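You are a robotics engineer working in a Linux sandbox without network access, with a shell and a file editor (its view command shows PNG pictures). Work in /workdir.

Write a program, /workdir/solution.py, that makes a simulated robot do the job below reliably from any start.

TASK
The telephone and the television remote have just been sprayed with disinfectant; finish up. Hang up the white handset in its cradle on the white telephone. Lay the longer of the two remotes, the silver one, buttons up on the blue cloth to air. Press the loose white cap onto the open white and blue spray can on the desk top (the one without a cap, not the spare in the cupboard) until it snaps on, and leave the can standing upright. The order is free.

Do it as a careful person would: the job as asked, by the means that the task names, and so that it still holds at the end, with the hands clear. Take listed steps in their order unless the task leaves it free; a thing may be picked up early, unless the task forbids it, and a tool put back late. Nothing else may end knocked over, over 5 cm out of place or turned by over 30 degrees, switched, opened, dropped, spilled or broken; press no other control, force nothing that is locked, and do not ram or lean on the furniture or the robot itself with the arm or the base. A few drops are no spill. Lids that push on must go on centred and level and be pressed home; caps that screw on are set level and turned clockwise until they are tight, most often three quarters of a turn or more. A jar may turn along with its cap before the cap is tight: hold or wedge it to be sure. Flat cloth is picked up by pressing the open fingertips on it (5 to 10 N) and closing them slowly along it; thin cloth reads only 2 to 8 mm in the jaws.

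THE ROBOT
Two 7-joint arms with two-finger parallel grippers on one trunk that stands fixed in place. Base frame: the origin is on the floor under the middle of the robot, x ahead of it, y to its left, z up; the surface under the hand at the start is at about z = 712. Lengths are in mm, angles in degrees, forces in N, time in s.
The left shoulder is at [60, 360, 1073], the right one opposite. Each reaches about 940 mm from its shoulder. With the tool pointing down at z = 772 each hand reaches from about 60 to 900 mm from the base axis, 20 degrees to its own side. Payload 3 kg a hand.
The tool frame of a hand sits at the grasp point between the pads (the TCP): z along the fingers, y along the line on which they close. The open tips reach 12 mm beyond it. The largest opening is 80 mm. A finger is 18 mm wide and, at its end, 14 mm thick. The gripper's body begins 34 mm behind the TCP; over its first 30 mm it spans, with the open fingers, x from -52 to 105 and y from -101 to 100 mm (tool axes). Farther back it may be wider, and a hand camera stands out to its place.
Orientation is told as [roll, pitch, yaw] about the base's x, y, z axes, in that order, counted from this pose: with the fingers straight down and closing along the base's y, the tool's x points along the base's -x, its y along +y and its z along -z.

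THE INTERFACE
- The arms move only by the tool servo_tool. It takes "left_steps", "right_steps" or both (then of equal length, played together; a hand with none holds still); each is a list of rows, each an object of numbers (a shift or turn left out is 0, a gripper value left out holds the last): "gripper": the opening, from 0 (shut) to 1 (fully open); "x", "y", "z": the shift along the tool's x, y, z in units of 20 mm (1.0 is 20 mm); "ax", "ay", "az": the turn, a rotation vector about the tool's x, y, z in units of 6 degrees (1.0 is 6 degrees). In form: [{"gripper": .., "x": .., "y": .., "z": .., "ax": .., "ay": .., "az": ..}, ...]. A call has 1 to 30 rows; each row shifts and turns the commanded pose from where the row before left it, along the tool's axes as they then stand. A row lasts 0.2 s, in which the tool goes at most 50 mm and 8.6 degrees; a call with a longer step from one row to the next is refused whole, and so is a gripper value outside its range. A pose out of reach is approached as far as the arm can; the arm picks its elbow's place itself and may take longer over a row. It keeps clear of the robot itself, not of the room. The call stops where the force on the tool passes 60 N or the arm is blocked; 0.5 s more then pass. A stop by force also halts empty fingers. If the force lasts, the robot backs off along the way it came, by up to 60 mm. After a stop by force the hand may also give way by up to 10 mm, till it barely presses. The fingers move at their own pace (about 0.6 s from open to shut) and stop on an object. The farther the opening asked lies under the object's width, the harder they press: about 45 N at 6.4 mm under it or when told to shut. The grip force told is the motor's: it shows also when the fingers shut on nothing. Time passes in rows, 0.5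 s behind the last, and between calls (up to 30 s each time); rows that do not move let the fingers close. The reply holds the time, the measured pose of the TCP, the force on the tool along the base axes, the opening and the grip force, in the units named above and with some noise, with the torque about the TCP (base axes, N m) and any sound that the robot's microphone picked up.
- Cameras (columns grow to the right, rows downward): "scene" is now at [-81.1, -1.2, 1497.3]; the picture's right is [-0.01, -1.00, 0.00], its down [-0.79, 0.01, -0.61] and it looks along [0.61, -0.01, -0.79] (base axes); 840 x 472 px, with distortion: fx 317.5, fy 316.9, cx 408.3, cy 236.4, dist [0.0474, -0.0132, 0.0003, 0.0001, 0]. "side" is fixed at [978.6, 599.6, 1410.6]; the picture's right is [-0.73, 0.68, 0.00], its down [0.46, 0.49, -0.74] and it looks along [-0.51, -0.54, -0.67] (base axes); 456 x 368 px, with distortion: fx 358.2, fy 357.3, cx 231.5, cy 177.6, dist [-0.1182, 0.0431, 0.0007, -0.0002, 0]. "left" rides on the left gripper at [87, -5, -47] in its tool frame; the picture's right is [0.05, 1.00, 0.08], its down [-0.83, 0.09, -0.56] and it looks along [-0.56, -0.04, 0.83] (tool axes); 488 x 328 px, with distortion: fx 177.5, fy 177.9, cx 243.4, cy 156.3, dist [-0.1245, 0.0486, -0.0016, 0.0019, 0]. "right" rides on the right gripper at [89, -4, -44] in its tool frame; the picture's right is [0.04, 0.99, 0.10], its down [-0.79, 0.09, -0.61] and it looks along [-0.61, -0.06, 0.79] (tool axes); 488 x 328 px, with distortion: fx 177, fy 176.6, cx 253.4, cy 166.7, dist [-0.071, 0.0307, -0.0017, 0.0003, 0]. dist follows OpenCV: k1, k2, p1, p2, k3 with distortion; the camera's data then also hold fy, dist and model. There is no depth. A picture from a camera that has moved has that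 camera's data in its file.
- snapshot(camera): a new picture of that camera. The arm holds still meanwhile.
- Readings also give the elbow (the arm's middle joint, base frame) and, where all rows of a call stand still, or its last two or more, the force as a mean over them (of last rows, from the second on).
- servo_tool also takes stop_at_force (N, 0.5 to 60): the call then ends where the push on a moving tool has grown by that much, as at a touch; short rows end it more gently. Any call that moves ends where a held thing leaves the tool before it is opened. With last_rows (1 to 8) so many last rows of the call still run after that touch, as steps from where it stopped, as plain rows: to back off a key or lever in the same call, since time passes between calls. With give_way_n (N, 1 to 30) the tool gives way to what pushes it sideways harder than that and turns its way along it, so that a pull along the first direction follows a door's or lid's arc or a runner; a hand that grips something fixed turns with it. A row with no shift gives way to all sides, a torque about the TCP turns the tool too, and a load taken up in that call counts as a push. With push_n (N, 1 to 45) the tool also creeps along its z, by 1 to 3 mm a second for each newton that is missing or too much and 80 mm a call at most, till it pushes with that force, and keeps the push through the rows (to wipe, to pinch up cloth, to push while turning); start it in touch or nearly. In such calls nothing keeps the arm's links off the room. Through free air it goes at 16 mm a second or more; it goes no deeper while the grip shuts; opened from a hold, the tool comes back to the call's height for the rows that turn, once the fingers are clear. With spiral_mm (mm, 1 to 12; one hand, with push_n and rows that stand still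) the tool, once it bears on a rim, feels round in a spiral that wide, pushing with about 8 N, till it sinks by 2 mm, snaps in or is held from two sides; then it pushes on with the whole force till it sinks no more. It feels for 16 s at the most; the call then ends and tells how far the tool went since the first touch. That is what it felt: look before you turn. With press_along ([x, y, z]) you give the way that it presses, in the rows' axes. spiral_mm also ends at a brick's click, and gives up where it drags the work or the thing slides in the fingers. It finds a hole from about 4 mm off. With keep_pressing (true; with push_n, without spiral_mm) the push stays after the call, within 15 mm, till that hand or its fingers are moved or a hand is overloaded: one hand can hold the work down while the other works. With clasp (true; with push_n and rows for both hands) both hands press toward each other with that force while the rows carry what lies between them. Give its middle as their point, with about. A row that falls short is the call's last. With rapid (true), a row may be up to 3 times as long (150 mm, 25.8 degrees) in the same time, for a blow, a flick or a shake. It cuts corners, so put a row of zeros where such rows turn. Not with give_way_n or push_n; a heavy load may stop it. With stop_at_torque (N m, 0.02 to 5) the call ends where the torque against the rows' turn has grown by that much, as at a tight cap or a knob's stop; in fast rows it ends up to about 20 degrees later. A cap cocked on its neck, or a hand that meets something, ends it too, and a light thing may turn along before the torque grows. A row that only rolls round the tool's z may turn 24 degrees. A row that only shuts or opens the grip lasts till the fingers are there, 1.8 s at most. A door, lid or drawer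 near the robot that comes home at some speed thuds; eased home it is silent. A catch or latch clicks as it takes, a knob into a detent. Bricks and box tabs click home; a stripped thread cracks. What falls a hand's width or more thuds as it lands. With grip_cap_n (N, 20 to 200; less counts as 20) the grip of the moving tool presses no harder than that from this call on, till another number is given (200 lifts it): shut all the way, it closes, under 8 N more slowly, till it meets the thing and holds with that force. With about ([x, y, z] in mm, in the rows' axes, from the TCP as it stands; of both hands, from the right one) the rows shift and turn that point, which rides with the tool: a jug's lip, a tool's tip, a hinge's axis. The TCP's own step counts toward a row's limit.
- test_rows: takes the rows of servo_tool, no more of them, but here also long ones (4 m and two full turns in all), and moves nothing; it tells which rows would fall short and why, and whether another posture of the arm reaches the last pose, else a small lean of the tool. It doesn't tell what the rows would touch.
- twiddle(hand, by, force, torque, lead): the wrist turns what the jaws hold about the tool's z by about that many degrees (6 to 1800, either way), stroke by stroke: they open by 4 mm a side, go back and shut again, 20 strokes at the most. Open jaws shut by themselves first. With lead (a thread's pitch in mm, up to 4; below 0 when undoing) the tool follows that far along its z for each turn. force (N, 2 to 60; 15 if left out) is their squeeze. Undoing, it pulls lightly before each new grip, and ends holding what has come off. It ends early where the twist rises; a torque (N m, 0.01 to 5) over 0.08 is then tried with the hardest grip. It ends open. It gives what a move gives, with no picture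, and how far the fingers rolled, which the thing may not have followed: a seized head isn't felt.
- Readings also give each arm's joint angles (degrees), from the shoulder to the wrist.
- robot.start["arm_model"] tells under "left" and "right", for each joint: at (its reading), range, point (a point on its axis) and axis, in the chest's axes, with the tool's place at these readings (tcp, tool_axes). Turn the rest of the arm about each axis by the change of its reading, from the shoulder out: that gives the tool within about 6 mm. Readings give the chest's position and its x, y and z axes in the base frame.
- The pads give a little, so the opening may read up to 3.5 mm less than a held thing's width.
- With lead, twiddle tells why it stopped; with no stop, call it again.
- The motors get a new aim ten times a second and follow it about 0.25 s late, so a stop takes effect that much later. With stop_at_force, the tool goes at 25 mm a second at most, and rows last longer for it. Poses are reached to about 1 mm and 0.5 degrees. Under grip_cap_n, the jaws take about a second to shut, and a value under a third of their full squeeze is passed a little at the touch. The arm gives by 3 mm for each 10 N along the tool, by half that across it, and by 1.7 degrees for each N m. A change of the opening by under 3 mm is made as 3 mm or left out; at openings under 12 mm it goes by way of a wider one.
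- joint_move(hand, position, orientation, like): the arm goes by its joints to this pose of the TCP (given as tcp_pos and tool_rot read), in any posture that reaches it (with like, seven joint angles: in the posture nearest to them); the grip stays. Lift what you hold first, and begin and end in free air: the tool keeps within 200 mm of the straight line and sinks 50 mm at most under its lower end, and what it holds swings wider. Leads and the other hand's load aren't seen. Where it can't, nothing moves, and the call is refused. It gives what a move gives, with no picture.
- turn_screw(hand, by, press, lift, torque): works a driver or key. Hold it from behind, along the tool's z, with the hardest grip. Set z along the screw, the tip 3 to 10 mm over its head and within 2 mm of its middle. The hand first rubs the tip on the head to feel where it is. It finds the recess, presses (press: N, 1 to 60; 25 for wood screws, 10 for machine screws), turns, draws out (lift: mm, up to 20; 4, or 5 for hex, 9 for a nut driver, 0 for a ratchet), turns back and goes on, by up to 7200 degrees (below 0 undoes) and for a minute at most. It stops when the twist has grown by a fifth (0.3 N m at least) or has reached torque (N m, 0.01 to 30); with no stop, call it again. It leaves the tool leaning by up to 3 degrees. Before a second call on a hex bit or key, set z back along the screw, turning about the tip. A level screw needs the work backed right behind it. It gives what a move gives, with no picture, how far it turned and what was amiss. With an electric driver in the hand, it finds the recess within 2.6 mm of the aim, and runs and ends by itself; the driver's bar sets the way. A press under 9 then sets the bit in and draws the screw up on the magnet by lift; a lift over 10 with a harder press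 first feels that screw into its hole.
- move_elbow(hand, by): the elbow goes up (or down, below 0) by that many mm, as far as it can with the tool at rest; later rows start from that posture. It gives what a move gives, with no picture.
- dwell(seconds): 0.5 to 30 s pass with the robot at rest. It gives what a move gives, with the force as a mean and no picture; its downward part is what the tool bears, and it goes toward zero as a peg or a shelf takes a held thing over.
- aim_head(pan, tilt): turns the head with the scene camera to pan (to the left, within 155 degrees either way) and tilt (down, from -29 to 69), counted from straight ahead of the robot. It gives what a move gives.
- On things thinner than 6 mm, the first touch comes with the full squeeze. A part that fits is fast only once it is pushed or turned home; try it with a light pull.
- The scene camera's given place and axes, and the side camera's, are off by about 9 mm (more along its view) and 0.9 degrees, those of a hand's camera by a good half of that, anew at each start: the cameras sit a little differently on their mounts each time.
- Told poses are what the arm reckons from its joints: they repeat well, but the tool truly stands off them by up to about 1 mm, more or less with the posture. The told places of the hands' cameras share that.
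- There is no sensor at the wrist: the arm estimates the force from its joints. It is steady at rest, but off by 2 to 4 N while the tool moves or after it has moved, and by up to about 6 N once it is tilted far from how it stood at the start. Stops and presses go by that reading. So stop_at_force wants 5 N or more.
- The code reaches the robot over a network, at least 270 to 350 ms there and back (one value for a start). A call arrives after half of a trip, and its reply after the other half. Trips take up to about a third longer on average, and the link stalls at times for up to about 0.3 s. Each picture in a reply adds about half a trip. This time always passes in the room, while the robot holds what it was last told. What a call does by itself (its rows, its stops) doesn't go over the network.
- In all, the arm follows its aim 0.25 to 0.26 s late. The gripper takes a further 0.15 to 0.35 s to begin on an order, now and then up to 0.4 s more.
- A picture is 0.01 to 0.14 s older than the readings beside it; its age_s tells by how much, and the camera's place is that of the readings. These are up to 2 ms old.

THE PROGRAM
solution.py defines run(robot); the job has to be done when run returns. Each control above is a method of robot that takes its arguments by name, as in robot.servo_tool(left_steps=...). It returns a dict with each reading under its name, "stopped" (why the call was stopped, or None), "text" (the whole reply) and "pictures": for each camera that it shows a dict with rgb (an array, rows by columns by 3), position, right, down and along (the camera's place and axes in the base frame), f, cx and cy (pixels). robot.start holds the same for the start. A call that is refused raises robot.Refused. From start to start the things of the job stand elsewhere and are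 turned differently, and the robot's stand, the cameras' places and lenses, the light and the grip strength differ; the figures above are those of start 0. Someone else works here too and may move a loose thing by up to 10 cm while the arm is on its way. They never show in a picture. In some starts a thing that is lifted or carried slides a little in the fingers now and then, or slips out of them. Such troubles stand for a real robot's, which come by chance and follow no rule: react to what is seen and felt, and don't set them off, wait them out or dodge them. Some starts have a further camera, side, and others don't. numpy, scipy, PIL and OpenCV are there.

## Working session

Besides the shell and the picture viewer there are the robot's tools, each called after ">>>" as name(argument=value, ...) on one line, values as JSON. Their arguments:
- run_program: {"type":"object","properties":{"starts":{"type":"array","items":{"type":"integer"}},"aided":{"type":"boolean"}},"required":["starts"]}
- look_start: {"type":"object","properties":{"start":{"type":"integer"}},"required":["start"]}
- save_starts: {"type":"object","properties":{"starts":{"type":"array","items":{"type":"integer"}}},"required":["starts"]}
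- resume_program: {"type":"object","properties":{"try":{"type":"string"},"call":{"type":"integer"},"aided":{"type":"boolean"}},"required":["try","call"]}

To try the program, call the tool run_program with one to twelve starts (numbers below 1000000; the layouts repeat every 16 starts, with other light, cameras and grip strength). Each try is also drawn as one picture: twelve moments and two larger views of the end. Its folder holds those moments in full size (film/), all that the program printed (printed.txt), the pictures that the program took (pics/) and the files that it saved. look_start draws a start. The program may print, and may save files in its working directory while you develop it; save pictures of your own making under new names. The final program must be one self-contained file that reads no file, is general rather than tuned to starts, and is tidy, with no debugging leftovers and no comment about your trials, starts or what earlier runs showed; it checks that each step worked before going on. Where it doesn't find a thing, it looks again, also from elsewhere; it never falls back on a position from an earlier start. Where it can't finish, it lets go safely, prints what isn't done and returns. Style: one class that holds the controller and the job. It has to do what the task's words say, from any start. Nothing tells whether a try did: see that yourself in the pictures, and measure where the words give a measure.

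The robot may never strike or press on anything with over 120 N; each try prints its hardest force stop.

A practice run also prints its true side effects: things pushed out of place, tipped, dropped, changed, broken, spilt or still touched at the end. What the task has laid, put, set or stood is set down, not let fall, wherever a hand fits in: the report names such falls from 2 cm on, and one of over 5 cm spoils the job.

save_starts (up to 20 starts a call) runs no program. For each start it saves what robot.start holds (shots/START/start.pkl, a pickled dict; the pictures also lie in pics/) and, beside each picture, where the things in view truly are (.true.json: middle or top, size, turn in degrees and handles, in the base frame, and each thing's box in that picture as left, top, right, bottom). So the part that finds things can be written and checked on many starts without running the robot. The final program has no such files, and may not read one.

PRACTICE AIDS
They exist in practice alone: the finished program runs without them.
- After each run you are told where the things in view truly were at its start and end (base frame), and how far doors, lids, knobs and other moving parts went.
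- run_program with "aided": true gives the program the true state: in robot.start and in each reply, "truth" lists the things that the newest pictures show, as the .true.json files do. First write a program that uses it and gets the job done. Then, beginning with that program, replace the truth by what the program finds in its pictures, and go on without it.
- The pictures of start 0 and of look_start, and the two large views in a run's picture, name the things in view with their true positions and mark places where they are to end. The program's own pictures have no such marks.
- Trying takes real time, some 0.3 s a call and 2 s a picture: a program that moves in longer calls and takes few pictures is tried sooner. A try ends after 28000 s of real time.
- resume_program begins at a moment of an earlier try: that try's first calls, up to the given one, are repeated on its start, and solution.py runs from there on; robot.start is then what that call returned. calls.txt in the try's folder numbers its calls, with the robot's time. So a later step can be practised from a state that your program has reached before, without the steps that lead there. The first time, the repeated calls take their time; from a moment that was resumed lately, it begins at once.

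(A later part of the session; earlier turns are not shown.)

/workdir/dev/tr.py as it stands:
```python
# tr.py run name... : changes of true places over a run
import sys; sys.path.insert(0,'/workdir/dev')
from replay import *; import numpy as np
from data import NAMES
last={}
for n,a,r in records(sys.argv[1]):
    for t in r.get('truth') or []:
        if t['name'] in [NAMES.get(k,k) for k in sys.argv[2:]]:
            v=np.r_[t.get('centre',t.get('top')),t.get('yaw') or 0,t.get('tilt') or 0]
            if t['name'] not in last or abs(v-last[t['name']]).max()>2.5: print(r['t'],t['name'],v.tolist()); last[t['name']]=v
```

```bash
cd /workdir && head -c 29000 dev/p4.py
```

```text
# ---------------------------------------------------------------- the job

STEPS = {"handset": "hanging up the handset", "cap": "capping the spray can",
         "remote": "laying the remote on the cloth"}
BASE_OF = {"handset": "phone", "cap": "can", "remote": "cloth"}
SEATS = {"phone": CRADLE, "can": CAP_SEAT, "cloth": CLOTH_TOP}
PARKED = {hand: tool_pose([330, 600 * side, 1150], 0) for hand, side in SIDE.items()}
REST_POSTURE = [-20, -38, -15, 140, -10, 76, -32]
SURVEY = [(-80, 260, 0, 10), (90, 220, -90, 25), (70, 20, -175, 35), (-120, 20, -60, 0)]  # x, y, yaw, pitch
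HOME = {"handset": Record(sound="click", forces=(10, 15)), "cap": Record(sound="snap", forces=(14, 20, 26, 32, 38, 45))}
RUN_UPS = [(-150, 60, 0), (-150, 0, 0), (-80, 0, 0)]
TRIES = 7


def debug(*words):  # DEBUG
    with open("debug.txt", "a") as file:  # DEBUG
        print(*words, file=file)  # DEBUG


class DeskJob:
    """The controller and the job. A step that goes wrong raises RuntimeError and is tried anew."""

    def __init__(self, robot):
        self.robot = robot
        self.now = robot.start
        self.mounts = {}
        self.desk, self.scale = 750.0, 1.06
        self.middle = np.array([650.0, 0.0, self.desk])
        self.things = {}
        self.clutter = np.zeros((0, 3))
        self.load, self.tried = None, []
        self.handled, self.gone_home = set(), set()

    def run(self):
        undone = list(STEPS)
        if self.keep_trying(self.get_bearings, 2):
            undone = [kind for kind in STEPS if not self.keep_trying(partial(self.work_on, kind), TRIES)]
        self.withdraw()
        print("Not done: " + "; ".join(STEPS[kind] for kind in undone) if undone else "All done.")

    def keep_trying(self, step, tries):
        """Repeat a step till it reports success. It is told whether the try before went wrong."""
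        troubled = False
        for _ in range(tries):
            try:
                if step(troubled):
                    return True
                troubled = False
            except (RuntimeError, self.robot.Refused) as trouble:
                print(f"Trouble: {trouble}")
                debug("TROUBLE", self.now["t"], trouble)
                self.withdraw()
                troubled = True
        return False

    # ------------------------------------------------------------ moving

    def call(self, control, **arguments):
        self.now = getattr(self.robot, control)(**arguments)
        self.gone_home |= {kind for kind, home in HOME.items() if home.sound in str(self.now.get("heard"))}
        if self.now.get("heard"):  # DEBUG
            debug("heard", self.now["t"], self.now["heard"])
        if self.load and ("left the tool" in str(self.now["stopped"]) or self.opening(self.load.hand) < 10):
            kind = self.give_up_load().held.kind
            self.things[kind] = changed(at_height(self.things[kind], self.desk), sure=False)
            raise RuntimeError(f"the {kind} slipped out of the fingers")

    def opening(self, hand):
        return self.now[f"{hand}_gripper_width"]

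    def pose(self, hand):
        return tool_pose(self.now[f"{hand}_tcp_pos"], *self.now[f"{hand}_tool_rot"][::-1])

    def travel_height(self):
        return self.desk + BOUNDS["can"][1, 2] * self.scale + 75

    def steer(self, hand, goal, step=45.0, touch=None):
        start = self.pose(hand)
        swing = np.linalg.norm(angles_of(hand, goal) - angles_of(hand, start))
        count = max(np.linalg.norm(goal.pos - start.pos) / step, swing / 7.5)
        shares = np.linspace(0, 1, int(count * (1 if touch else 1.5)) + 2)
        poses = between(hand, start, goal, shares if touch else shares ** 2 * (3 - 2 * shares))
        rows = rows_through([start, *(drawn_in(hand, pose, FULL_STRETCH + 1) for pose in poses[1:])])
        for first in range(0, len(rows), 30):
            self.call("servo_tool", **{f"{hand}_steps": rows[first:first + 30]},
                      **({"stop_at_force": touch} if touch else {}))
            if self.now["stopped"]:
                if touch and "as much as was asked" in self.now["stopped"]:
                    return True
                raise RuntimeError(self.now["stopped"])
        self.call("dwell", seconds=0.5)
        return False

    def move(self, hand, goal, step=45.0, touch=None):
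        """Go to a pose in rows of at most step mm. With touch, stop at that force and return True."""
        for _ in range(2):
            if self.steer(hand, goal, step, touch):
                return True
            miss = relative(drawn_in(hand, goal, FULL_STRETCH + 1), self.pose(hand))
            if np.linalg.norm(miss.pos) < 4:
                break
            debug("missed", hand, self.now["t"], miss.pos.round(1), turn_of(miss.axes).round(1), goal.pos.round())
        if np.linalg.norm(miss.pos) > 12 or np.linalg.norm(turn_of(miss.axes)) > 5:
            raise RuntimeError(f"the {hand} hand did not get where it was sent")
        return False

    def ease_to(self, hand, goal):
        """Go to a pose among the things, where nothing should be touched on the way."""
        if self.move(hand, goal, step=10, touch=10):
            raise RuntimeError(f"the {hand} hand met something on its way")

    def rise(self, hand):
        if self.pose(hand).pos[2] < self.travel_height() - 10:
            self.move(hand, at_height(self.pose(hand), self.travel_height()), step=30)

    def travel(self, hand, goal):
        """Take the empty hand over the things to a high pose, with the other hand out of the way."""
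        self.park(OTHER[hand])
        self.rise(hand)
        self.move(hand, drawn_in(hand, goal))

    def park(self, hand):
        """Take a hand out of the way, and unwind the arm if its joints have wandered off."""
        if np.linalg.norm(self.pose(hand).pos - PARKED[hand].pos) > 20:
            self.rise(hand)
            self.steer(hand, PARKED[hand])
            if np.abs(np.subtract(self.now[f"{hand}_joint angles"], REST_POSTURE)).max() > 20:
                self.call("joint_move", hand=hand, position=PARKED[hand].pos.tolist(), orientation=[0, 0, 0],
                          like=REST_POSTURE)
            self.set_opening(hand, FULL_OPENING)

    def park_both(self):
        for hand in SIDE:
            self.park(hand)

    def set_opening(self, hand, opening):
        if abs(opening - self.opening(hand)) > 1:
            self.call("servo_tool", **{f"{hand}_steps": [{"gripper": opening / FULL_OPENING}]})

    def press(self, hand, force, rows=({"z": 0.0},) * 3):
        """Push straight down with this force, through the rows."""
        down = self.pose(hand).axes.T @ -UP
        self.call("servo_tool", **{f"{hand}_steps": list(rows)}, push_n=force, press_along=down.tolist())

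    def can_follow(self, hand, waypoints):
        poses = [self.pose(hand)]
        for waypoint in waypoints:
            legs = between(hand, poses[-1], waypoint, np.linspace(0.2, 1, 5))
            poses += [drawn_in(hand, pose, FULL_STRETCH + 1) for pose in legs]
        return "fall short" not in self.robot.test_rows(**{f"{hand}_steps": rows_through(poses)})["text"]

    def withdraw(self):
        """Put back whatever is still held, and park both hands."""
        for action in (self.put_back, self.leave_here, *(partial(self.park, hand) for hand in [*SIDE] * 2)):
            try:
                action()
            except (RuntimeError, self.robot.Refused) as trouble:
                print(f"Trouble while withdrawing: {trouble}")

    # ------------------------------------------------------------ looking

    def look(self, camera):
        """A new view, with the robot's own parts masked. The fingers don't hide what they hold."""
        view = make_view(camera, self.robot.snapshot(camera=camera)["pictures"][camera])
        remount(view, self.mounts.get(camera, np.zeros(6)))
        for hand in SIDE:
            pose = self.pose(hand)
            fingers = [] if self.load else finger_boxes(self.opening(hand))
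            for box in fingers + ([PALM] if hand == camera else HAND_BOXES):
                blank(view, pose.pos + box_points(box, 1.5 if self.mounts else 6) @ pose.axes.T)
            if hand != camera:
                arm = arm_at(hand, pose)
                joints = [arm.flange, arm.wrist, self.now[f"{hand}_elbow"], SHOULDER[hand]]
                for ends in zip(joints, joints[1:]):
                    blank(view, np.vstack([box_points((end, end), 65) for end in ends]))
        return view

    def head_view(self, point):
        self.call("aim_head", pan=heading(point), tilt=47.0)
        self.call("dwell", seconds=0.5)
        return self.look("scene")

    def hand_view(self, hand, point, swing=0.0):
        """A view of a point from above, with the camera swung round it by this angle."""
        yaw = heading(point - SHOULDER[hand]) - SIDE[hand] * swing
        above = tool_pose(point - 30 * turn(UP * yaw)[:, 0], yaw, 15)
        self.travel(hand, drawn_in(hand, at_height(above, self.travel_height() + 15), EASY_STRETCH + 20))
        return self.look(hand)

    def views_of(self, point):
        """Views of a point from three sides by the nearer hand, and one from the head."""
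        hand = min(SIDE, key=lambda hand: max(level_distance(point, SHOULDER[hand]), 800)
                   + 0.1 * level_distance(point, self.pose(hand).pos))
        views = [self.hand_view(hand, point, swing) for swing in (110, 30, -60)]
        return views + [self.head_view(point)]

    def end_view(self, cap):
        """A close, slanted view of one end of a cap that lies on its side."""
        obstacles, choices = self.obstacles(cap.kind), []
        for hand, swing, back, height in product(SIDE, (0, -30, 30), (60, 0), (70, 130, 200, 270)):
            yaw = heading(cap.axes[:, 2]) + swing
            pose = tool_pose(centre_of(cap) + turn(UP * yaw) @ [-back, 0, height], yaw)
            cost = strain(hand, pose, FULL_OPENING, obstacles) + (abs(swing) + height - back) / 20
            choices.append(Record(hand=hand, pose=drawn_in(hand, pose), cost=min(cost, 1000 - height)))
        best = min(choices, key=lambda choice: choice.cost)
        self.travel(best.hand, at_height(best.pose, self.travel_height()))
        self.ease_to(best.hand, best.pose)
        return self.look(best.hand)

    def survey_views(self):
        self.park_both()
        views = [self.head_view(self.middle)]
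        centre = np.array([340 + 0.4 * self.middle[0], 0.7 * self.middle[1], self.travel_height() + 15])
        for (hand, side), (x, y, yaw, pitch) in product(SIDE.items(), SURVEY):
            self.travel(hand, tool_pose(centre + [x, side * y, 0], side * yaw, pitch))
            views.append(self.look(hand))
        return views

    def whole_desk(self, step=4.0):
        return grid(self.middle, (400, 640), step, self.desk)

    def spot_cloth(self):
        """Find the cloth from the head and from a hand; the two sight lines give its height."""
        sights = []
        for aside in (0, 300, -300):
            head = self.head_view(self.middle + [0, aside, 0])
            cloth = find_cloth([head], self.whole_desk(), self.scale)
            if cloth:
                hand = self.hand_view("left", cloth.pos + [60, 100 + aside / 4, 0], 70)
                again = find_cloth([hand], grid(cloth.pos, (300, 300), 4, self.desk), self.scale)
                if again:
                    sights = [(head.pos, cloth.pos), (hand.pos, again.pos)]
                    break
                self.park("left")
        if not sights:
            raise RuntimeError("the blue cloth is not to be seen")
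        across = [np.eye(3) - np.outer(unit(end - eye), unit(end - eye)) for eye, end in sights]
        return np.linalg.solve(sum(across), sum(matrix @ eye for matrix, (eye, _) in zip(across, sights)))

    def get_bearings(self, _troubled):
        """Measure the cameras' mounts, the desk's height and the workplace's scale; find the things."""
        self.park_both()
        cloth = self.spot_cloth()
        self.middle, self.desk = cloth + [200, -150, 0], float(np.clip(cloth[2], 620, 870))
        views = self.survey_views()
        pairs = match_patches(views, self.whole_desk(1.5) + UP * 12)
        if len(pairs) < 60:
            raise RuntimeError("the cameras' pictures don't match up")
        self.mounts = solve_mounts(views, pairs)
        self.desk = lowest_level(views, pairs, self.desk)
        sized = [self.find(kind, views, self.whole_desk(), growth=0.05) for kind in ("handset", "phone", "cap")]
        if not any(sized):
            raise RuntimeError("none of the white things is to be seen")
        self.scale = float(np.median([thing.scale for thing in sized if thing]))
        self.take_stock(views, [*STEPS, *BASE_OF.values()])
        debug("bearings", round(self.desk, 1), round(self.scale, 3), {k: t.pos.round().tolist() for k, t in self.things.items() if t and "can" in k})
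        return True

    def take_stock(self, views, kinds):
        """Find these things anywhere on the desk, along with what stands and lies in the way."""
        desk = self.whole_desk()
        self.things["green can"] = next(iter(candidates(views, "green can", desk, self.scale)), None)
        for kind in kinds:
            self.things[kind] = self.find(kind, views, desk)
        known = [thing for thing in self.things.values() if thing and thing.kind != "black can"]
        front = min(thing.pos[0] for thing in known) + 40
        for number, can in enumerate(candidates(views, "black can", desk[desk[:, 0, 0] > front], self.scale, 3)):
            apart = all(gap_between(thing, box_of(thing), can.pos[None]) > 60 for thing in known)
            self.things[f"black can {number}"] = can if apart and can.likeness > 0.12 else None
        bare = [without(view, *filter(None, self.things.values())) for view in views]
        low = desk + UP * 10
        self.clutter = low[::2, ::2][binary_opening(light_map(bare, low, 0.25) > 0.3, iterations=4)[::2, ::2]]

    def find(self, kind, views, area, growth=0.0):
        """Search an area of the desk for a thing; None if it isn't there."""
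        if kind == "cloth":
            return find_cloth(views, area, self.scale)
        moves = freedoms(shift=10, rise=0.7, yaw=5, growth=growth)
        fits = []
        for guess in candidates(views, kind, area, self.scale):
            if kind in ROUND and any(gap_between(other, box_of(other), guess.pos[None] + 10 * UP) == 0
                                     for other in self.others(kind)):
                continue
            fit = fit_outline(views, guess, moves)
            if kind in self.handled and fit.support < 0.9:
                others = [fit_outline(views, pose, freedoms(10, 2, 5, 8)) for pose in tumbled(guess)]
                fit = max([fit, *others], key=lambda other: other.support + 0.08 * (other is fit))
            fits.append(fit)
        best = max(fits, key=lambda fit: fit.support * np.sqrt(fit.likeness), default=None)
        debug("find", kind, [(f.pos.round(1).tolist(), round(lean_of(f)), round(f.support, 2), round(float(f.likeness), 2)) for f in fits if f is best or f.support > 0.35])
        if best is None or best.support < (0.33 if kind == "can" else 0.47):
            return None
        return fit_outline(views, right_way_round(views, best), moves, (3, 2))

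    def follow(self, thing, views, support=0.45):
        """A thing's pose anew, if the views show it about where it was; else None."""
        if thing.kind == "cloth":
            return find_cloth(views, grid(thing.pos, (260, 260), 4, self.desk), self.scale)
        spatial = len(views) > 1
        fit = fit_outline(views, thing, freedoms(2, 1.5 * spatial, 0.7 * spatial, 1.5), (4, 3, 2, 2))
        if fit.support < 0.7:
            loose = fit_outline(views, thing, freedoms(6, 6 * spatial, 6 * spatial, 3), (12, 8, 8, 5, 5, 3, 2, 2))
            fit = loose if loose.support > fit.support + 0.1 else fit
        debug("follow", self.now["t"], thing.kind, fit.pos.round(1), (fit.pos - thing.pos).round(1), round(heading(fit.axes[:, 0]), 1), "lean", round(lean_of(fit), 1), round(fit.support, 2), fit.seen)
        return fit if fit.support > support and fit.seen > 20 else None

    def locate(self, *kinds):
        """Look afresh at these things; search nearby, then the whole desk, for any that has gone."""
        views, aim = [], None
        for kind in kinds:
            last, found = self.things.get(kind), None
            if last:
                if aim is None or level_distance(aim, last.pos) > 120:
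                    views, aim = self.views_of(last.pos), last.pos
                found = self.follow(last, views) or self.find(kind, views, grid(last.pos, (230, 230), 4, self.desk))
            self.things[kind] = found
            if not found:
                views, aim = self.survey_views(), None
                self.take_stock(views, [kind])
            if not self.things[kind]:
                raise RuntimeError(f"the {kind} is not to be seen")
            self.things[kind] = self.examine(self.things[kind], views)
            views = [without(view, self.things[kind]) for view in views]

    def examine(self, thing, views):
        """A thing, with what its outline leaves open settled: which way round and which way up it is."""
        if thing.kind == "remote":
            return changed(thing, sure=True, buttons_up=shows_buttons(views, thing))
        if thing.kind == "cap" and 45 < lean_of(thing) < 135:
            ends = [self.end_view(way) for way in (thing, turned_round(thing))]
            thing = self.follow(thing, ends + views) or thing
            debug("ends", [[round(hollowness(view, way), 2) for view in ends + views] for way in (thing, turned_round(thing))])
            return right_way_round(ends + views, thing)
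        return thing if thing.sure else right_way_round(views, thing)

    # ------------------------------------------------------------ planning

    def others(self, kind):
        return [thing for thing in self.things.values() if thing and thing.kind not in (kind, "cloth")]

    def obstacles(self, kind):
        return Record(desk=self.desk, things=[surface_of(thing) for thing in self.others(kind)])

    def goals_of(self, thing):
        """The poses in which a thing may end, each with a cost."""
        cord = self.inspect_cloth() if thing.kind == "remote" else None
        base = levelled(self.things[BASE_OF[thing.kind]])
        seat = changed(thing, pos=placed(base, SEATS[base.kind]), axes=base.axes, cost=0.0, base=base.kind, slid=False)
        if thing.kind == "handset":
            return [seat]
        if thing.kind == "cap":
            return [changed(seat, axes=turn(UP * yaw)) for yaw in range(0, 360, 20)]
        goals = []
        for x, y, yaw in product((0, -14, 14), (0, -14, 14), range(0, 360, 15)):
            goal = changed(seat, pos=seat.pos + [x, y, 0], axes=base.axes @ turn(UP * yaw))
            crowding = max(20 - gap_between(goal, box_of(goal), cord), 0)
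            goal.cost = (x * x + y * y) / 60 + (wrap(yaw - 45, 90) / 30) ** 2 + (crowding / 3) ** 2
            goals.append(goal)
        return sorted(goals, key=lambda goal: goal.cost)

    def inspect_cloth(self):
        """Look where the cloth lies by now; returns points of the cord, if that lies on or near it."""
        view = without(self.head_view(self.things["cloth"].pos), self.things["remote"])
        cloth = self.follow(self.things["cloth"], [view])
        if not cloth:
            raise RuntimeError("the cloth is no longer where it was")
        self.things["cloth"] = cloth
        around = grid(cloth.pos + [80, 0, 0], (160, 200), 4, self.desk + 10)
        return around[(light_map([view], around) > 0.45) & (blue_map([view], around) < 0.15)]

    def taken_ground(self, kind):
        """Points of everything on the desk but this thing and its cord."""
        thing, cloth = self.things[kind], self.things["cloth"]
        apart = np.linalg.norm(self.clutter - placed(thing, CORD_PLUG), axis=1) > (90 if kind == "handset" else 0)
        return np.vstack([*self.obstacles(kind).things, self.clutter[apart], *([surface_of(cloth)] if cloth else [])])

    def free_poses(self, thing, attitudes, step):
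        """Poses of a thing on the bare desk, within the rectangle that the things of the job span."""
        spread = np.vstack([surface_of(self.things[kind]) for kind in [*STEPS, *BASE_OF.values()] if self.things[kind]])
        points = grid(thing.pos, (450, 450), step, self.desk).reshape(-1, 3)
        points = points[((points > spread.min(0) + [90, 0, -50]) & (points < spread.max(0) + [0, 50, 0])).all(1)]
        taken = self.taken_ground(thing.kind)
        models = [resting(thing, axes, np.zeros(3)) for axes in attitudes]
        poses = (changed(model, pos=model.pos + point, base=None, slid=False) for point, model in product(points, models))
        return [pose for pose in poses if gap_between(pose, box_of(pose), taken) > 0.4 * step]

    def stops_for(self, thing, goal):
        """Poses in which a thing may be left on its way to a goal, each with a cost."""
        faces, step = ([turn([0, pitch, 0]) for pitch in (0, 108, -108)], 75) if thing.kind == "cap" else ([thing.axes], 30)
        stops = self.free_poses(thing, [turn(UP * yaw) @ face for yaw, face in product(range(0, 360, 20), faces)], step)
        for stop in stops:
            stop.cost = 22 + (level_distance(stop.pos, thing.pos) + level_distance(stop.pos, goal.pos)) / 60
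            if thing.kind == "handset":
                askew = np.linalg.norm(turn_of(relative(goal, stop).axes))
                stop.cost += self.cord_cost(thing, stop) + (askew / 60) ** 2
        return [stop for stop in stops if stop.cost < np.inf]

    def cord_cost(self, handset, stop):
        """A cost for the cord lying under the handset at a stop; infinite if it's short or sweeps a can."""
        socket = placed(self.things["phone"], CORD_SOCKET)
        before, after = (np.linspace(socket, placed(pose, CORD_PLUG), 15) for pose in (handset, stop))
        if level_distance(socket, after[-1]) > max(level_distance(socket, before[-1]), 310 * self.scale):
            return np.inf
        cans = np.reshape([thing.pos for thing in self.things.values() if thing and thing.kind in CAN_FRONT], (-1, 3))
        gaps = [cdist(cord, cans).min(initial=500) for cord in np.linspace(before, after, 6)]
        if min(gaps) < min(gaps[0] - 5, 55):
            return np.inf
        cups = placed(stop, [(-67, 0, 0), (67, 0, 0)])
        return (max(60 - cdist(cups, np.vstack([before[:11], after[:11]])).min(), 0) / 15) ** 2

    def doubt(self, pose, opening):
        """A cost for fingers that would come down on clutter, and for a grasp like one tried before."""
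        cost = sum(2 * max(6 - gap_between(pose, [box], self.clutter), 0) for box in finger_boxes(opening))
        for off in (relative(earlier, pose) for earlier in self.tried):
            cost += 10 * np.exp(-off.pos @ off.pos / 400) * (1 + (np.linalg.norm(turn_of(off.axes)) < 15))
        return cost

    def grasps_now(self, thing, grasps, obstacles):
        rated = [changed(grasp, cost=grasp.cost + self.doubt(carried(thing, grasp), grasp.opening))
                 for grasp in workable(thing, grasps, obstacles)]
        return sorted(rated, key=lambda grasp: grasp.cost)

    def ways_of(self, thing, obstacles):
        """Ways to move a thing to its goal or, where that is awkward, to a better place to take it from."""
        goals, grasps = self.goals_of(thing), self.grasps_now(thing, grasps_of(thing), obstacles)
        ways = transfers(thing, grasps, goals, obstacles)
        if ways and ways[0].cost < 30:
            return ways
        stops = self.stops_for(thing, goals[0])
        if thing.kind == "handset" and lean_of(thing) < 10:
            root = placed(self.things["phone"], np.linspace(CORD_SOCKET, CORD_SOCKET - [100, 0, 0], 5))
            taken = np.vstack([self.taken_ground(thing.kind), root])
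            slides = [changed(stop, slid=True) for stop in stops if slides_freely(thing, stop, taken)]
            short = [stop for stop in slides
                     if level_distance(stop.pos, thing.pos) < 220 and stop.axes[:, 0] @ thing.axes[:, 0] > 0.4]
            ways += relays(thing, self.grasps_now(thing, presses_on(thing), obstacles), short, goals, obstacles)
            stops = slides + [changed(stop, cost=stop.cost + 20) for stop in stops]
        return ways + relays(thing, grasps if thing.kind in ROUND else varied(grasps), stops, goals, obstacles)

    def plan(self, kind):
        """The cheapest way to move a thing that the arm can follow."""
        self.park_both()
        thing, obstacles = levelled(self.things[kind]), self.obstacles(kind)
        for way in sorted(self.ways_of(thing, obstacles), key=lambda way: way.cost)[:60]:
            grasp = way.grasp
            start, end = carried(thing, grasp), carried(way.goal, grasp)
            high = [at_height(pose, self.travel_height()) for pose in (start, end)]
            if not way.goal.slid:
                waypoints = [high[0], start, *high, end]
            elif way_is_clear(grasp.hand, start, end, held_by(grasp, thing), grasp.opening, obstacles, 2):
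                waypoints = [high[0], start, end, high[1]]
            else:
                continue
            ok = self.can_follow(grasp.hand, waypoints)
            debug("plan", kind, ok, grasp.hand, "slid" * way.goal.slid, "cost", round(way.cost), "at", grasp.pos.round(), grasp.width and round(grasp.width), angles_of(grasp.hand, start).round(), angles_of(grasp.hand, end).round(), "to", way.goal.pos.round(), round(heading(way.goal.axes[:, 0])), round(lean_of(way.goal)), way.goal.base, round(arm_at(grasp.hand, start).stretch), round(arm_at(grasp.hand, end).stretch))
            if ok:
                self.tried.append(start)
                return way
        raise RuntimeError(f"neither hand has a free way to move the {kind}")

    # ------------------------------------------------------------ handling

    def work_on(self, kind, troubled):
        """Make one move toward a step's end, look at the outcome, and tell whether the step is done."""
        base = BASE_OF[kind]
        if troubled or not (self.things[kind] and self.things[base] and self.things[kind].sure):
            self.locate(kind, base)
            if self.is_done(kind):
                return True
        way = self.plan(kind)
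        if kind in HOME and self.in_place(kind):
            self.press_on_top(kind, way.grasp)
        elif way.goal.slid:
            self.slide(kind, way)
        else:
            self.take(kind, way.grasp)
            self.put(way.goal)
        self.locate(*([kind, base] if way.goal.base else [kind]))
        return self.is_done(kind)

    def in_place(self, kind):
        thing, base = self.things[kind], levelled(self.things[BASE_OF[kind]])
        off = thing.pos - placed(base, SEATS[base.kind])
        debug("in place?", self.now["t"], kind, off.round(1), round(lean_of(thing), 1), self.gone_home, getattr(thing, "buttons_up", None))
        return np.hypot(*off[:2]) < (35 if kind == "remote" else 6) and abs(off[2]) < 5 and lean_of(thing) < 5

    def is_done(self, kind):
        return self.in_place(kind) and (kind in self.gone_home if kind in HOME else self.things[kind].buttons_up)

    def approach(self, kind, grasp):
        """Bring the hand to just over a grasp, checking on the way that the thing is still there."""
        hand = grasp.hand
        self.handled.add(kind)
        self.travel(hand, at_height(carried(levelled(self.things[kind]), grasp), self.travel_height()))
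        self.set_opening(hand, grasp.opening)
        for height in (90, 35, 22):
            seen = self.follow(self.things[kind], [self.look(hand)], 0.35)
            if not seen:
                raise RuntimeError(f"the {kind} is no longer where it was")
            self.things[kind] = seen
            self.ease_to(hand, raised(carried(levelled(seen), grasp), height))

    def drag(self, hand, pose, force):
        """Go level to a pose while pressing down."""
        start = self.pose(hand)
        poses = between(hand, start, at_height(pose, start.pos[2]), np.linspace(0, 1, 31))
        self.press(hand, force, rows_through(poses))

    def slide(self, kind, way):
        """Draw a thing over the desk, in the grip or under the fingertips, so that its cord can't get under it."""
        hand = way.grasp.hand
        if way.grasp.width:
            self.take(kind, way.grasp)
            self.drag(hand, self.tool_for(way.goal), 6)
            debug("dragged", (carried(self.pose(hand), self.load.held).pos - way.goal.pos).round(1), self.now[f"{hand}_force"])
            self.let_go()
            return
        self.approach(kind, way.grasp)
        if not self.move(hand, raised(carried(levelled(self.things[kind]), way.grasp), -6), step=3, touch=5):
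            raise RuntimeError(f"the
```

```bash
cd /workdir && tail -c +29001 dev/p4.py
```

```text
 fingertips missed the {kind}")
        self.drag(hand, carried(way.goal, way.grasp), 9)
        self.things[kind] = way.goal
        self.stand_clear(hand)

    def press_on_top(self, kind, grasp):
        """Press a thing home with the shut fingertips."""
        hand, pose = grasp.hand, carried(levelled(self.things[kind]), grasp)
        self.travel(hand, at_height(pose, self.travel_height()))
        self.set_opening(hand, 0)
        if self.move(hand, pose, step=3, touch=5):
            self.press_home(hand, kind)
        self.stand_clear(hand)

    def stand_clear(self, hand):
        self.move(hand, raised(self.pose(hand), 40), step=10)
        self.rise(hand)
        self.set_opening(hand, FULL_OPENING)

    def take(self, kind, grasp):
        self.approach(kind, grasp)
        self.gone_home.discard(kind)
        hand, thing = grasp.hand, levelled(self.things[kind])
        self.ease_to(hand, carried(thing, grasp))
        self.set_opening(hand, 0)
        self.load = Record(hand=hand, opening=grasp.opening, held=held_by(grasp, thing),
                           origin=changed(thing, base=None))
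        debug("take", kind, self.opening(hand), round(grasp.width, 1), self.now[f"{hand}_finger_force"], relative(carried(thing, grasp), self.pose(hand)).pos.round(1))
        if abs(self.opening(hand) - grasp.width) > 6:
            self.let_go()
            raise RuntimeError(f"the fingers did not close properly on the {kind}")

    def give_up_load(self):
        """Note where the held thing is as it leaves the hand."""
        load, self.load = self.load, None
        self.things[load.held.kind] = carried(self.pose(load.hand), load.held)
        return load

    def let_go(self):
        if self.load:
            load = self.give_up_load()
            self.set_opening(load.hand, load.opening)
            self.stand_clear(load.hand)

    def put_back(self):
        if self.load:
            self.put(self.load.origin)

    def leave_here(self):
        """Lower whatever is held till it rests on something, and let go."""
        if self.load:
            try:
                self.move(self.load.hand, at_height(self.pose(self.load.hand), self.desk), step=5, touch=6)
            finally:
                self.let_go()

    def tool_for(self, goal):
        """The tool pose that brings the held thing to this pose."""
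        return carried(goal, relative(self.load.held, Record(pos=np.zeros(3), axes=np.eye(3))))

    def check_load(self):
        """Measure how the held thing now sits in the fingers; returns the view, with it masked."""
        view, tool, held = self.look(self.load.hand), self.pose(self.load.hand), self.load.held
        x, y, z = tool.axes.T
        still = np.zeros(3)
        moves = [np.r_[shift, spin, 0] for shift, spin in
                 ((4 * x, still), (0.8 * y, still), (4 * z, still), (still, 3 * y), (still, 0.7 * z))]
        fits = []
        for pitch, along, out in product((0, -7, 7, -14, 14, -22, 22), (0, -7, 7), (0, 6)):
            guess = carried(tool, carried(Record(pos=np.array([along, 0, out]), axes=turn([0, pitch, 0])), held))
            fit = relative(tool, fit_outline([view], guess, moves, (5, 4, 3, 2, 2)))
            slid = relative(held, fit)
            fits.append(changed(fit, merit=fit.support - 0.005 * np.linalg.norm([*slid.pos, *turn_of(slid.axes)])))
            if fit.support > 0.93:
                break
        best = max(fits, key=lambda fit: fit.merit)
        debug("load", self.now["t"], (best.pos - held.pos).round(1), turn_of(best.axes @ held.axes.T).round(1), round(best.support, 2), round(fits[0].support, 2))
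        if best.support > 0.4:
            self.load.held = best
        return without(view, carried(tool, self.load.held))

    def check_base(self, goal, view):
        """Make sure that the phone or can is still under the held thing; returns the goal anew."""
        hand, before = self.load.hand, self.things[goal.base]
        mark, support = (changed(before, kind="dome"), 0.55) if goal.base == "can" else (before, 0.35)
        base = self.follow(mark, [view], support)
        if not base:
            over = self.pose(hand)
            self.move(hand, changed(over, pos=over.pos - 130 * unit(over.axes[:, 0] * [1, 1, 0]) + 20 * UP), step=25)
            base = self.follow(mark, [self.check_load()], support)
            self.move(hand, over, step=25)
        if not base:
            raise RuntimeError(f"the {goal.base} is no longer where it was")
        self.things[goal.base] = changed(base, kind=goal.base)
        return carried(levelled(base), relative(levelled(before), goal))

    def carry_over(self, goal, clearance, cord_pull):
        """Lift the held thing as little as will clear everything, and carry it over its goal.

        The handset comes in low from behind, so that its cord trails it instead of lying under it.
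        """
        hand, held = self.load.hand, self.load.held
        start, end = self.pose(hand), self.tool_for(raised(goal, clearance))
        is_clear = partial(way_is_clear, hand, held=held, opening=self.load.opening,
                           obstacles=self.obstacles(held.kind), margin=22)
        z = max(start.pos[2] + 45, end.pos[2], self.desk + (150 if held.kind == "handset" else 0))
        while z < self.travel_height() and not is_clear(at_height(start, z), at_height(end, z)):
            z += 15
        self.move(hand, raised(start, 30), step=8)
        self.move(hand, at_height(start, z), step=20)
        self.move(hand, at_height(end, z), step=25)
        debug("carry", self.now["t"], round(z - self.desk), self.now[f"{hand}_force"])
        for offset in RUN_UPS if goal.base == "phone" else ():
            behind = changed(goal, pos=placed(goal, offset))
            low = self.tool_for(raised(behind, clearance))
            span = level_distance(placed(behind, CORD_PLUG), placed(self.things["phone"], CORD_SOCKET))
            high = at_height(low, max(z, self.desk + np.sqrt(max((cord_pull * self.scale) ** 2 - span ** 2, 0))))
            if is_clear(self.pose(hand), high) and is_clear(high, low) and is_clear(low, end):
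                self.move(hand, high, step=25)
                debug("run-up", offset, round(high.pos[2] - self.desk), self.now[f"{hand}_force"])
                self.check_load()
                self.move(hand, self.tool_for(raised(behind, clearance + 30)), step=20)
                self.ease_to(hand, self.tool_for(raised(behind, clearance)))
                break
        self.check_load()
        self.ease_to(hand, self.tool_for(raised(goal, clearance)))

    def set_down(self, goal, cord_pull=0.0):
        """Carry the held thing to a goal and lower it by touch; tells whether it got all the way down."""
        hand, kind = self.load.hand, self.load.held.kind
        rim = self.scale * (BOUNDS["can"][1, 2] - CAP_SEAT[2] if goal.base == "can" else 8)
        self.carry_over(goal, rim + 35, cord_pull)
        view = self.check_load()
        if goal.base in ("phone", "can"):
            goal = self.check_base(goal, view)
        self.gone_home.discard(kind)
        if self.move(hand, self.tool_for(raised(goal, rim + 12)), step=5, touch=8):
            debug("met early", self.now["t"], (carried(self.pose(hand), self.load.held).pos - goal.pos).round(1))
            return False
        self.check_load()
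        self.ease_to(hand, self.tool_for(raised(goal, rim + 12)))
        touched = self.move(hand, self.tool_for(raised(goal, -8)), step=2.5, touch=5)
        debug("touch", self.now["t"], kind, touched, (carried(self.pose(hand), self.load.held).pos - goal.pos).round(1), self.now[f"{hand}_force"])
        if not touched or self.height_over(goal) > 12:
            return False
        self.press(hand, 7)
        debug("put", self.now["t"], kind, (carried(self.pose(hand), self.load.held).pos - goal.pos).round(1), self.now[f"{hand}_force"])
        return self.height_over(goal) < 4

    def height_over(self, goal):
        return carried(self.pose(self.load.hand), self.load.held).pos[2] - goal.pos[2]

    def slip_off(self, goal):
        """Draw the held thing off whatever it has come down on, to the bare desk beside its goal."""
        hand, obstacles, taken = self.load.hand, self.obstacles(goal.kind), self.taken_ground(goal.kind)
        for x, y in ((40, 0), (80, 0), (40, 50), (40, -50), (-40, 0)):
            spot = changed(goal, pos=goal.pos + turn(UP * heading(goal.axes[:, 0])) @ [x, y, 0])
            if (self.height_over(goal) < 20 and gap_between(spot, box_of(spot), taken) > 8
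                    and strain(hand, self.tool_for(spot), self.load.opening, obstacles) < np.inf):
                self.drag(hand, self.tool_for(spot), 6)
                self.check_load()
                debug("slip off", x, y, round(self.height_over(goal), 1))
                if self.height_over(goal) < 4:
                    return True
        return False

    def put(self, goal):
        """Set the held thing down at a goal, press it home and let go. On the desk, a spot nearby will do."""
        hand, kind = self.load.hand, self.load.held.kind
        if goal.base:
            is_down = any(self.set_down(goal, cord_pull) for cord_pull in (270, 305, 340))
        else:
            is_down = self.set_down(goal) or self.slip_off(goal)
        if not is_down:
            raise RuntimeError(f"the {kind} does not come down on the {goal.base or 'desk'}")
        if kind in HOME and goal.base:
            self.press_home(hand, kind)
        self.let_go()

    def press_home(self, hand, kind):
        """Press harder and harder till the thing is heard to go home, then ease off."""
        for force in HOME[kind].forces:
            if kind not in self.gone_home:
                self.press(hand, force)
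                debug("press", force, self.pose(hand).pos, self.now[f"{hand}_force"])
        if kind not in self.gone_home:
            self.steer(hand, raised(self.pose(hand), -6), step=1, touch=7)
            debug("press more", self.pose(hand).pos, self.now[f"{hand}_force"])
        self.press(hand, 4)
        debug("eased", self.pose(hand).pos, self.now[f"{hand}_force"])


class Recorder:  # DEBUG
    def __init__(self, robot):  # DEBUG
        self.robot, self.start, self.Refused = robot, robot.start, robot.Refused  # DEBUG
        self.note("start", {}, robot.start)  # DEBUG
    def note(self, name, arguments, reply):  # DEBUG
        import pickle  # DEBUG
        pictures = {c: {k: v for k, v in p.items() if k != "rgb"} for c, p in (reply.get("pictures") or {}).items()}  # DEBUG
        with open("replies.pkl", "ab") as file:  # DEBUG
            pickle.dump((name, arguments, {**reply, "pictures": pictures}), file)  # DEBUG
        return reply  # DEBUG
    def __getattr__(self, name):  # DEBUG
        return lambda **arguments: self.note(name, arguments, getattr(self.robot, name)(**arguments))  # DEBUG
def run(robot):
    robot = Recorder(robot)  # DEBUG
    DeskJob(robot).run()
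```

```bash
cd /workdir && for s in 100 107 110; do echo "== $s"; cut -c1-260 runs/019_start$s/debug.txt | grep -v "^follow\|^load\|^press\|^eased"; (cd dev; python tr.py 019_start$s cap can); done
```

```text
== 100
find handset [([877.3, -160.4, 792.0], 0, 0.95, 0.79)]
find phone [([801.1, 158.3, 792.1], 0, 0.91, 0.59)]
find cap [([452.8, -143.2, 792.0], 0, 0.98, 0.65), ([843.2, -96.8, 793.1], 0, 0.41, 0.58), ([915.3, -225.3, 792.5], 0, 0.5, 0.46)]
find handset [([877.4, -160.2, 791.6], 0, 0.95, 0.83)]
find cap [([452.8, -143.1, 792.1], 0, 0.99, 0.7)]
find remote [([478.3, -509.5, 792.0], 0, 0.86, 0.73)]
find phone [([801.2, 158.3, 792.0], 0, 0.91, 0.78)]
find can [([665.9, -312.3, 792.4], 0, 0.51, 0.32)]
bearings 792.7 1.099 {'green can': [575.0, -150.0, 793.0], 'can': [666.0, -312.0, 792.0], 'black can 0': [627.0, -626.0, 793.0]}
plan cap True right  cost 11 at [ 0.  0. 28.] 59 [3. 0. 0.] [60.  0.  0.] to [ 666. -312.  945.] 60 0 can 364 531
in place? 104.2 cap [-213.1  169.2 -153.2] 0.0 set() None
take cap 60.1 58.8 67.1 [-0.1 -0.   0.5]
DROP 146.9 cap [ 566. -232. 1049.] 256
heard 148.3 thud
TROUBLE 150.7 dropped
in place? 209.0 cap [-101.3   79.8 -131.8] 0.5 set() None
plan cap True right  cost 36 at [-4.  0. 31.] 59 [ 32. -36.  -0.] [ 60. -36.   0.] to [ 666. -312.  945.] 60 0 can 346 464
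in place? 214.9 cap [-101.3   79.8 -131.8] 0.5 set() None
take cap 59.1 58.8 67.0 [ 0.3 -0.1  0. ]
DROP 259.5 cap [ 594. -259. 1051.] 259
heard 260.9 thud
TROUBLE 263.3 dropped
find cap [([794.5, -137.7, 822.3], 90, 0.91, 0.62)]
ends [[np.float64(-0.18), 0.0, np.float64(-0.01), 0.0, 0.0, 0.0], [0.0, np.float64(0.42), 0.0, 0.0, 0.0, np.float64(-0.02)]]
in place? 333.5 cap [ 104.7  216.7 -122.5] 90.7 set() None
TROUBLE 346.8 neither hand has a free way to move the cap
ends [[np.float64(0.42), 0.0, 0.0, 0.0, np.float64(-0.01), np.float64(-0.01)], [0.0, np.float64(-0.16), 0.0, 0.0, 0.0, 0.0]]
in place? 432.2 cap [ 105.5  216.  -122. ] 90.9 set() None
TROUBLE 438.2 neither hand has a free way to move the cap
ends [[np.float64(0.43), 0.0, 0.0, 0.0, np.float64(-0.01), np.float64(-0.01)], [0.0, np.float64(-0.18), 0.0, 0.0, 0.0, 0.0]]
in place? 523.8 cap [ 105.7  215.9 -122. ] 90.8 set() None
TROUBLE 531.8 neither hand has a free way to move the cap
missed right 541.3 [-1.   0.2 -4.2] [0.2 0.1 0. ] [ 791. -119. 1076.]
ends [[np.float64(0.41), 0.0, 0.0, 0.0, np.float64(-0.02), np.float64(-0.01)], [0.0, np.float64(-0.2), 0.0, 0.0, 0.0, 0.0]]
in place? 618.6 cap [ 105.6  215.6 -121.7] 90.8 set() None
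TROUBLE 624.8 neither hand has a free way to move the cap
ends [[np.float64(0.42), 0.0, 0.0, 0.0, np.float64(-0.01), np.float64(-0.01)], [0.0, np.float64(-0.17), 0.0, 0.0, 0.0, 0.0]]
in place? 710.1 cap [ 105.5  215.6 -121.9] 91.0 set() None
TROUBLE 718.1 neither hand has a free way to move the cap
0.0 disinfectant spray can [667.0, -313.0, 880.0, -82.0, 0.0]
58.6 white spray cap [453.0, -143.0, 816.0, -161.0, 0.0]
136.3 white spray cap [453.0, -143.0, 847.0, -161.0, 0.0]
141.5 white spray cap [453.0, -143.0, 1045.0, -161.0, 0.0]
145.5 white spray cap [565.0, -233.0, 1046.0, -131.0, 0.0]
148.3 white spray cap [565.0, -232.0, 837.0, -131.0, 0.0]
250.4 white spray cap [564.0, -232.0, 867.0, -131.0, 0.0]
255.3 white spray cap [564.0, -232.0, 1045.0, -131.0, 0.0]
258.1 white spray cap [596.0, -257.0, 1045.0, -121.0, 0.0]
260.9 white spray cap [656.0, -229.0, 830.0, -54.0, 116.0]
263.3 white spray cap [784.0, -118.0, 822.0, -150.0, 91.0]
== 107
find handset [([753.9, -57.5, 718.5], 0, 0.97, 0.88)]
find phone [([753.6, 147.1, 719.0], 0, 0.84, 0.89)]
find cap [([391.5, -67.1, 718.3], 0, 0.97, 0.74), ([691.3, -74.9, 719.5], 0, 0.38, 0.67), ([821.7, -39.2, 719.0], 0, 0.48, 0.58)]
find handset [([753.9, -57.5, 718.5], 0, 0.97, 0.89)]
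find cap [([391.6, -67.2, 718.8], 0, 0.98, 0.73)]
find remote [([352.9, -326.4, 719.7], 0, 0.74, 0.64)]
find phone [([753.6, 147.1, 718.9], 0, 0.84, 0.82)]
find can [([786.5, -193.2, 719.4], 0, 0.67, 0.3)]
bearings 719.3 1.015 {'green can': [511.0, -88.0, 719.0], 'can': [786.0, -193.0, 719.0], 'black can 0': [471.0, -676.0, 719.0], 'black can 1': [463.0, -540.0, 719.0], 'black can 2': [831.0, 488.0, 719.0]}
plan cap True right  cost 11 at [ 0.  0. 26.] 54 [-4.  0.  0.] [-40.   0.   0.] to [ 786. -193.  860.] -40 0 can 374 658
in place? 100.8 cap [-394.8  126.  -141.8] 0.0 set() None
take cap 54.5 54.3 22.1 [-0.6 -0.5  0.2]
DROP 145.9 cap [ 682. -159.  959.] 240
heard 147.3 thud
TROUBLE 149.7 dropped
in place? 184.7 cap [ -88.4   39.7 -141.2] 0.8 set() None
plan cap True right  cost 46 at [-0.  0. 26.] 54 [-50. -12.   0.] [-40. -12.  -0.] to [ 786. -194.  861.] -20 0 can 582 632
in place? 193.4 cap [ -88.4   39.7 -141.2] 0.8 set() None
take cap 55.0 54.3 21.6 [-0.4 -0.1  0.8]
DROP 241.2 cap [ 721. -164.  960.] 240
heard 242.7 thud
TROUBLE 245.0 dropped
in place? 278.7 cap [-63.2  26.6 -97.9] 179.9 set() None
TROUBLE 285.9 neither hand has a free way to move the cap
in place? 311.1 cap [ -63.2   26.8 -101.2] 179.5 set() None
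TROUBLE 320.5 neither hand has a free way to move the cap
in place? 345.5 cap [ -63.2   27.  -101.9] 179.1 set() None
TROUBLE 354.7 neither hand has a free way to move the cap
in place? 379.8 cap [ -62.9   26.8 -101.7] 179.0 set() None
TROUBLE 388.7 neither hand has a free way to move the cap
in place? 413.7 cap [ -62.8   26.6 -101.8] 178.8 set() None
TROUBLE 422.6 neither hand has a free way to move the cap
0.0 disinfectant spray can [787.0, -194.0, 800.0, -42.0, 0.0]
54.6 white spray cap [392.0, -68.0, 741.0, 174.0, 0.0]
133.4 white spray cap [391.0, -68.0, 771.0, 174.0, 0.0]
138.5 white spray cap [392.0, -67.0, 956.0, 175.0, 0.0]
144.5 white spray cap [681.0, -159.0, 951.0, 150.0, 1.0]
147.3 white spray cap [696.0, -157.0, 744.0, 150.0, 0.0]
149.7 white spray cap [699.0, -154.0, 741.0, 150.0, 0.0]
232.0 white spray cap [698.0, -154.0, 771.0, 150.0, 0.0]
237.1 white spray cap [699.0, -154.0, 955.0, 150.0, 0.0]
239.8 white spray cap [721.0, -164.0, 955.0, 153.0, 0.0]
242.7 white spray cap [726.0, -166.0, 744.0, 154.0, 8.0]
245.0 white spray cap [723.0, -167.0, 741.0, 154.0, 0.0]
== 110
find handset [([774.9, 60.2, 794.6], 0, 0.76, 0.8)]
find phone [([877.3, 340.3, 795.6], 0, 0.3, 0.61)]
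find cap [([555.2, 49.6, 794.7], 0, 0.84, 0.71)]
find handset [([774.9, 60.3, 794.3], 0, 0.74, 0.83)]
find cap [([555.1, 49.6, 794.9], 0, 0.83, 0.74)]
find remote [([577.9, -311.2, 793.8], 0, 0.89, 0.91)]
find phone [([908.5, 321.9, 794.5], 0, 0.9, 0.82)]
find can [([900.0, 7.1, 793.9], 0, 0.57, 0.31)]
bearings 794.1 1.11 {'green can': [662.0, 33.0, 794.0], 'can': [900.0, 7.0, 794.0], 'black can 0': [686.0, -451.0, 794.0]}
plan cap True left  cost 34 at [-4.  2. 31.] 59 [-205.   48.    0.] [-200.   48.    0.] to [900.   7. 948.] 0 0 can 406 694
in place? 101.4 cap [-345.    42.5 -153.2] 0.0 set() None
take cap 59.0 59.4 60.2 [ 0.2  0.5 -0.1]
DROP 154.3 cap [ 787.   22. 1055.] 261
heard 155.8 thud
TROUBLE 158.1 dropped
find cap [([966.0, -113.5, 828.0], 91, 0.73, 0.49)]
ends [[np.float64(0.01), 0.0, np.float64(0.03), np.float64(0.01), 0.0, 0.0], [0.0, 0.0, 0.0, 0.0, 0.0, 0.0]]
in place? 221.5 cap [  75.5  -74.  -120.9] 89.5 set() None
TROUBLE 231.8 neither hand has a free way to move the cap
ends [[np.float64(0.01), 0.0, 0.0, 0.0, 0.0, 0.0], [0.0, 0.0, np.float64(0.0), 0.0, 0.0, 0.0]]
in place? 289.5 cap [  77.3  -75.1 -123.4] 89.8 set() None
TROUBLE 299.5 neither hand has a free way to move the cap
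ends [[np.float64(0.01), 0.0, 0.0, 0.0, 0.0, 0.0], [0.0, 0.0, np.float64(0.0), 0.0, 0.0, 0.0]]
in place? 357.0 cap [  77.5  -75.7 -123.7] 89.5 set() None
TROUBLE 367.0 neither hand has a free way to move the cap
ends [[np.float64(0.02), 0.0, 0.0, 0.0, 0.0, 0.0], [0.0, 0.0, np.float64(0.01), 0.0, 0.0, 0.0]]
in place? 424.2 cap [  78.1  -75.5 -124.7] 89.4 set() None
TROUBLE 434.2 neither hand has a free way to move the cap
ends [[np.float64(0.01), 0.0, 0.0, 0.0, 0.0, 0.0], [0.0, 0.0, np.float64(0.0), 0.0, 0.0, 0.0]]
in place? 492.1 cap [  78.2  -75.8 -124.8] 89.2 set() None
TROUBLE 502.0 neither hand has a free way to move the cap
ends [[np.float64(0.01), 0.0, 0.0, 0.0, 0.0, 0.0], [0.0, 0.0, np.float64(0.0), 0.0, 0.0, 0.0]]
in place? 559.5 cap [  78.2  -75.6 -125.3] 89.1 set() None
TROUBLE 569.5 neither hand has a free way to move the cap
0.0 disinfectant spray can [900.0, 7.0, 884.0, -96.0, 0.0]
34.2 white spray cap [555.0, 50.0, 820.0, 174.0, 0.0]
142.3 white spray cap [555.0, 49.0, 851.0, 174.0, 0.0]
147.7 white spray cap [555.0, 49.0, 1049.0, 174.0, 0.0]
152.9 white spray cap [791.0, 20.0, 1049.0, 178.0, 0.0]
155.8 white spray cap [870.0, -58.0, 827.0, -16.0, 91.0]
158.1 white spray cap [973.0, -90.0, 827.0, 167.0, 91.0]
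```

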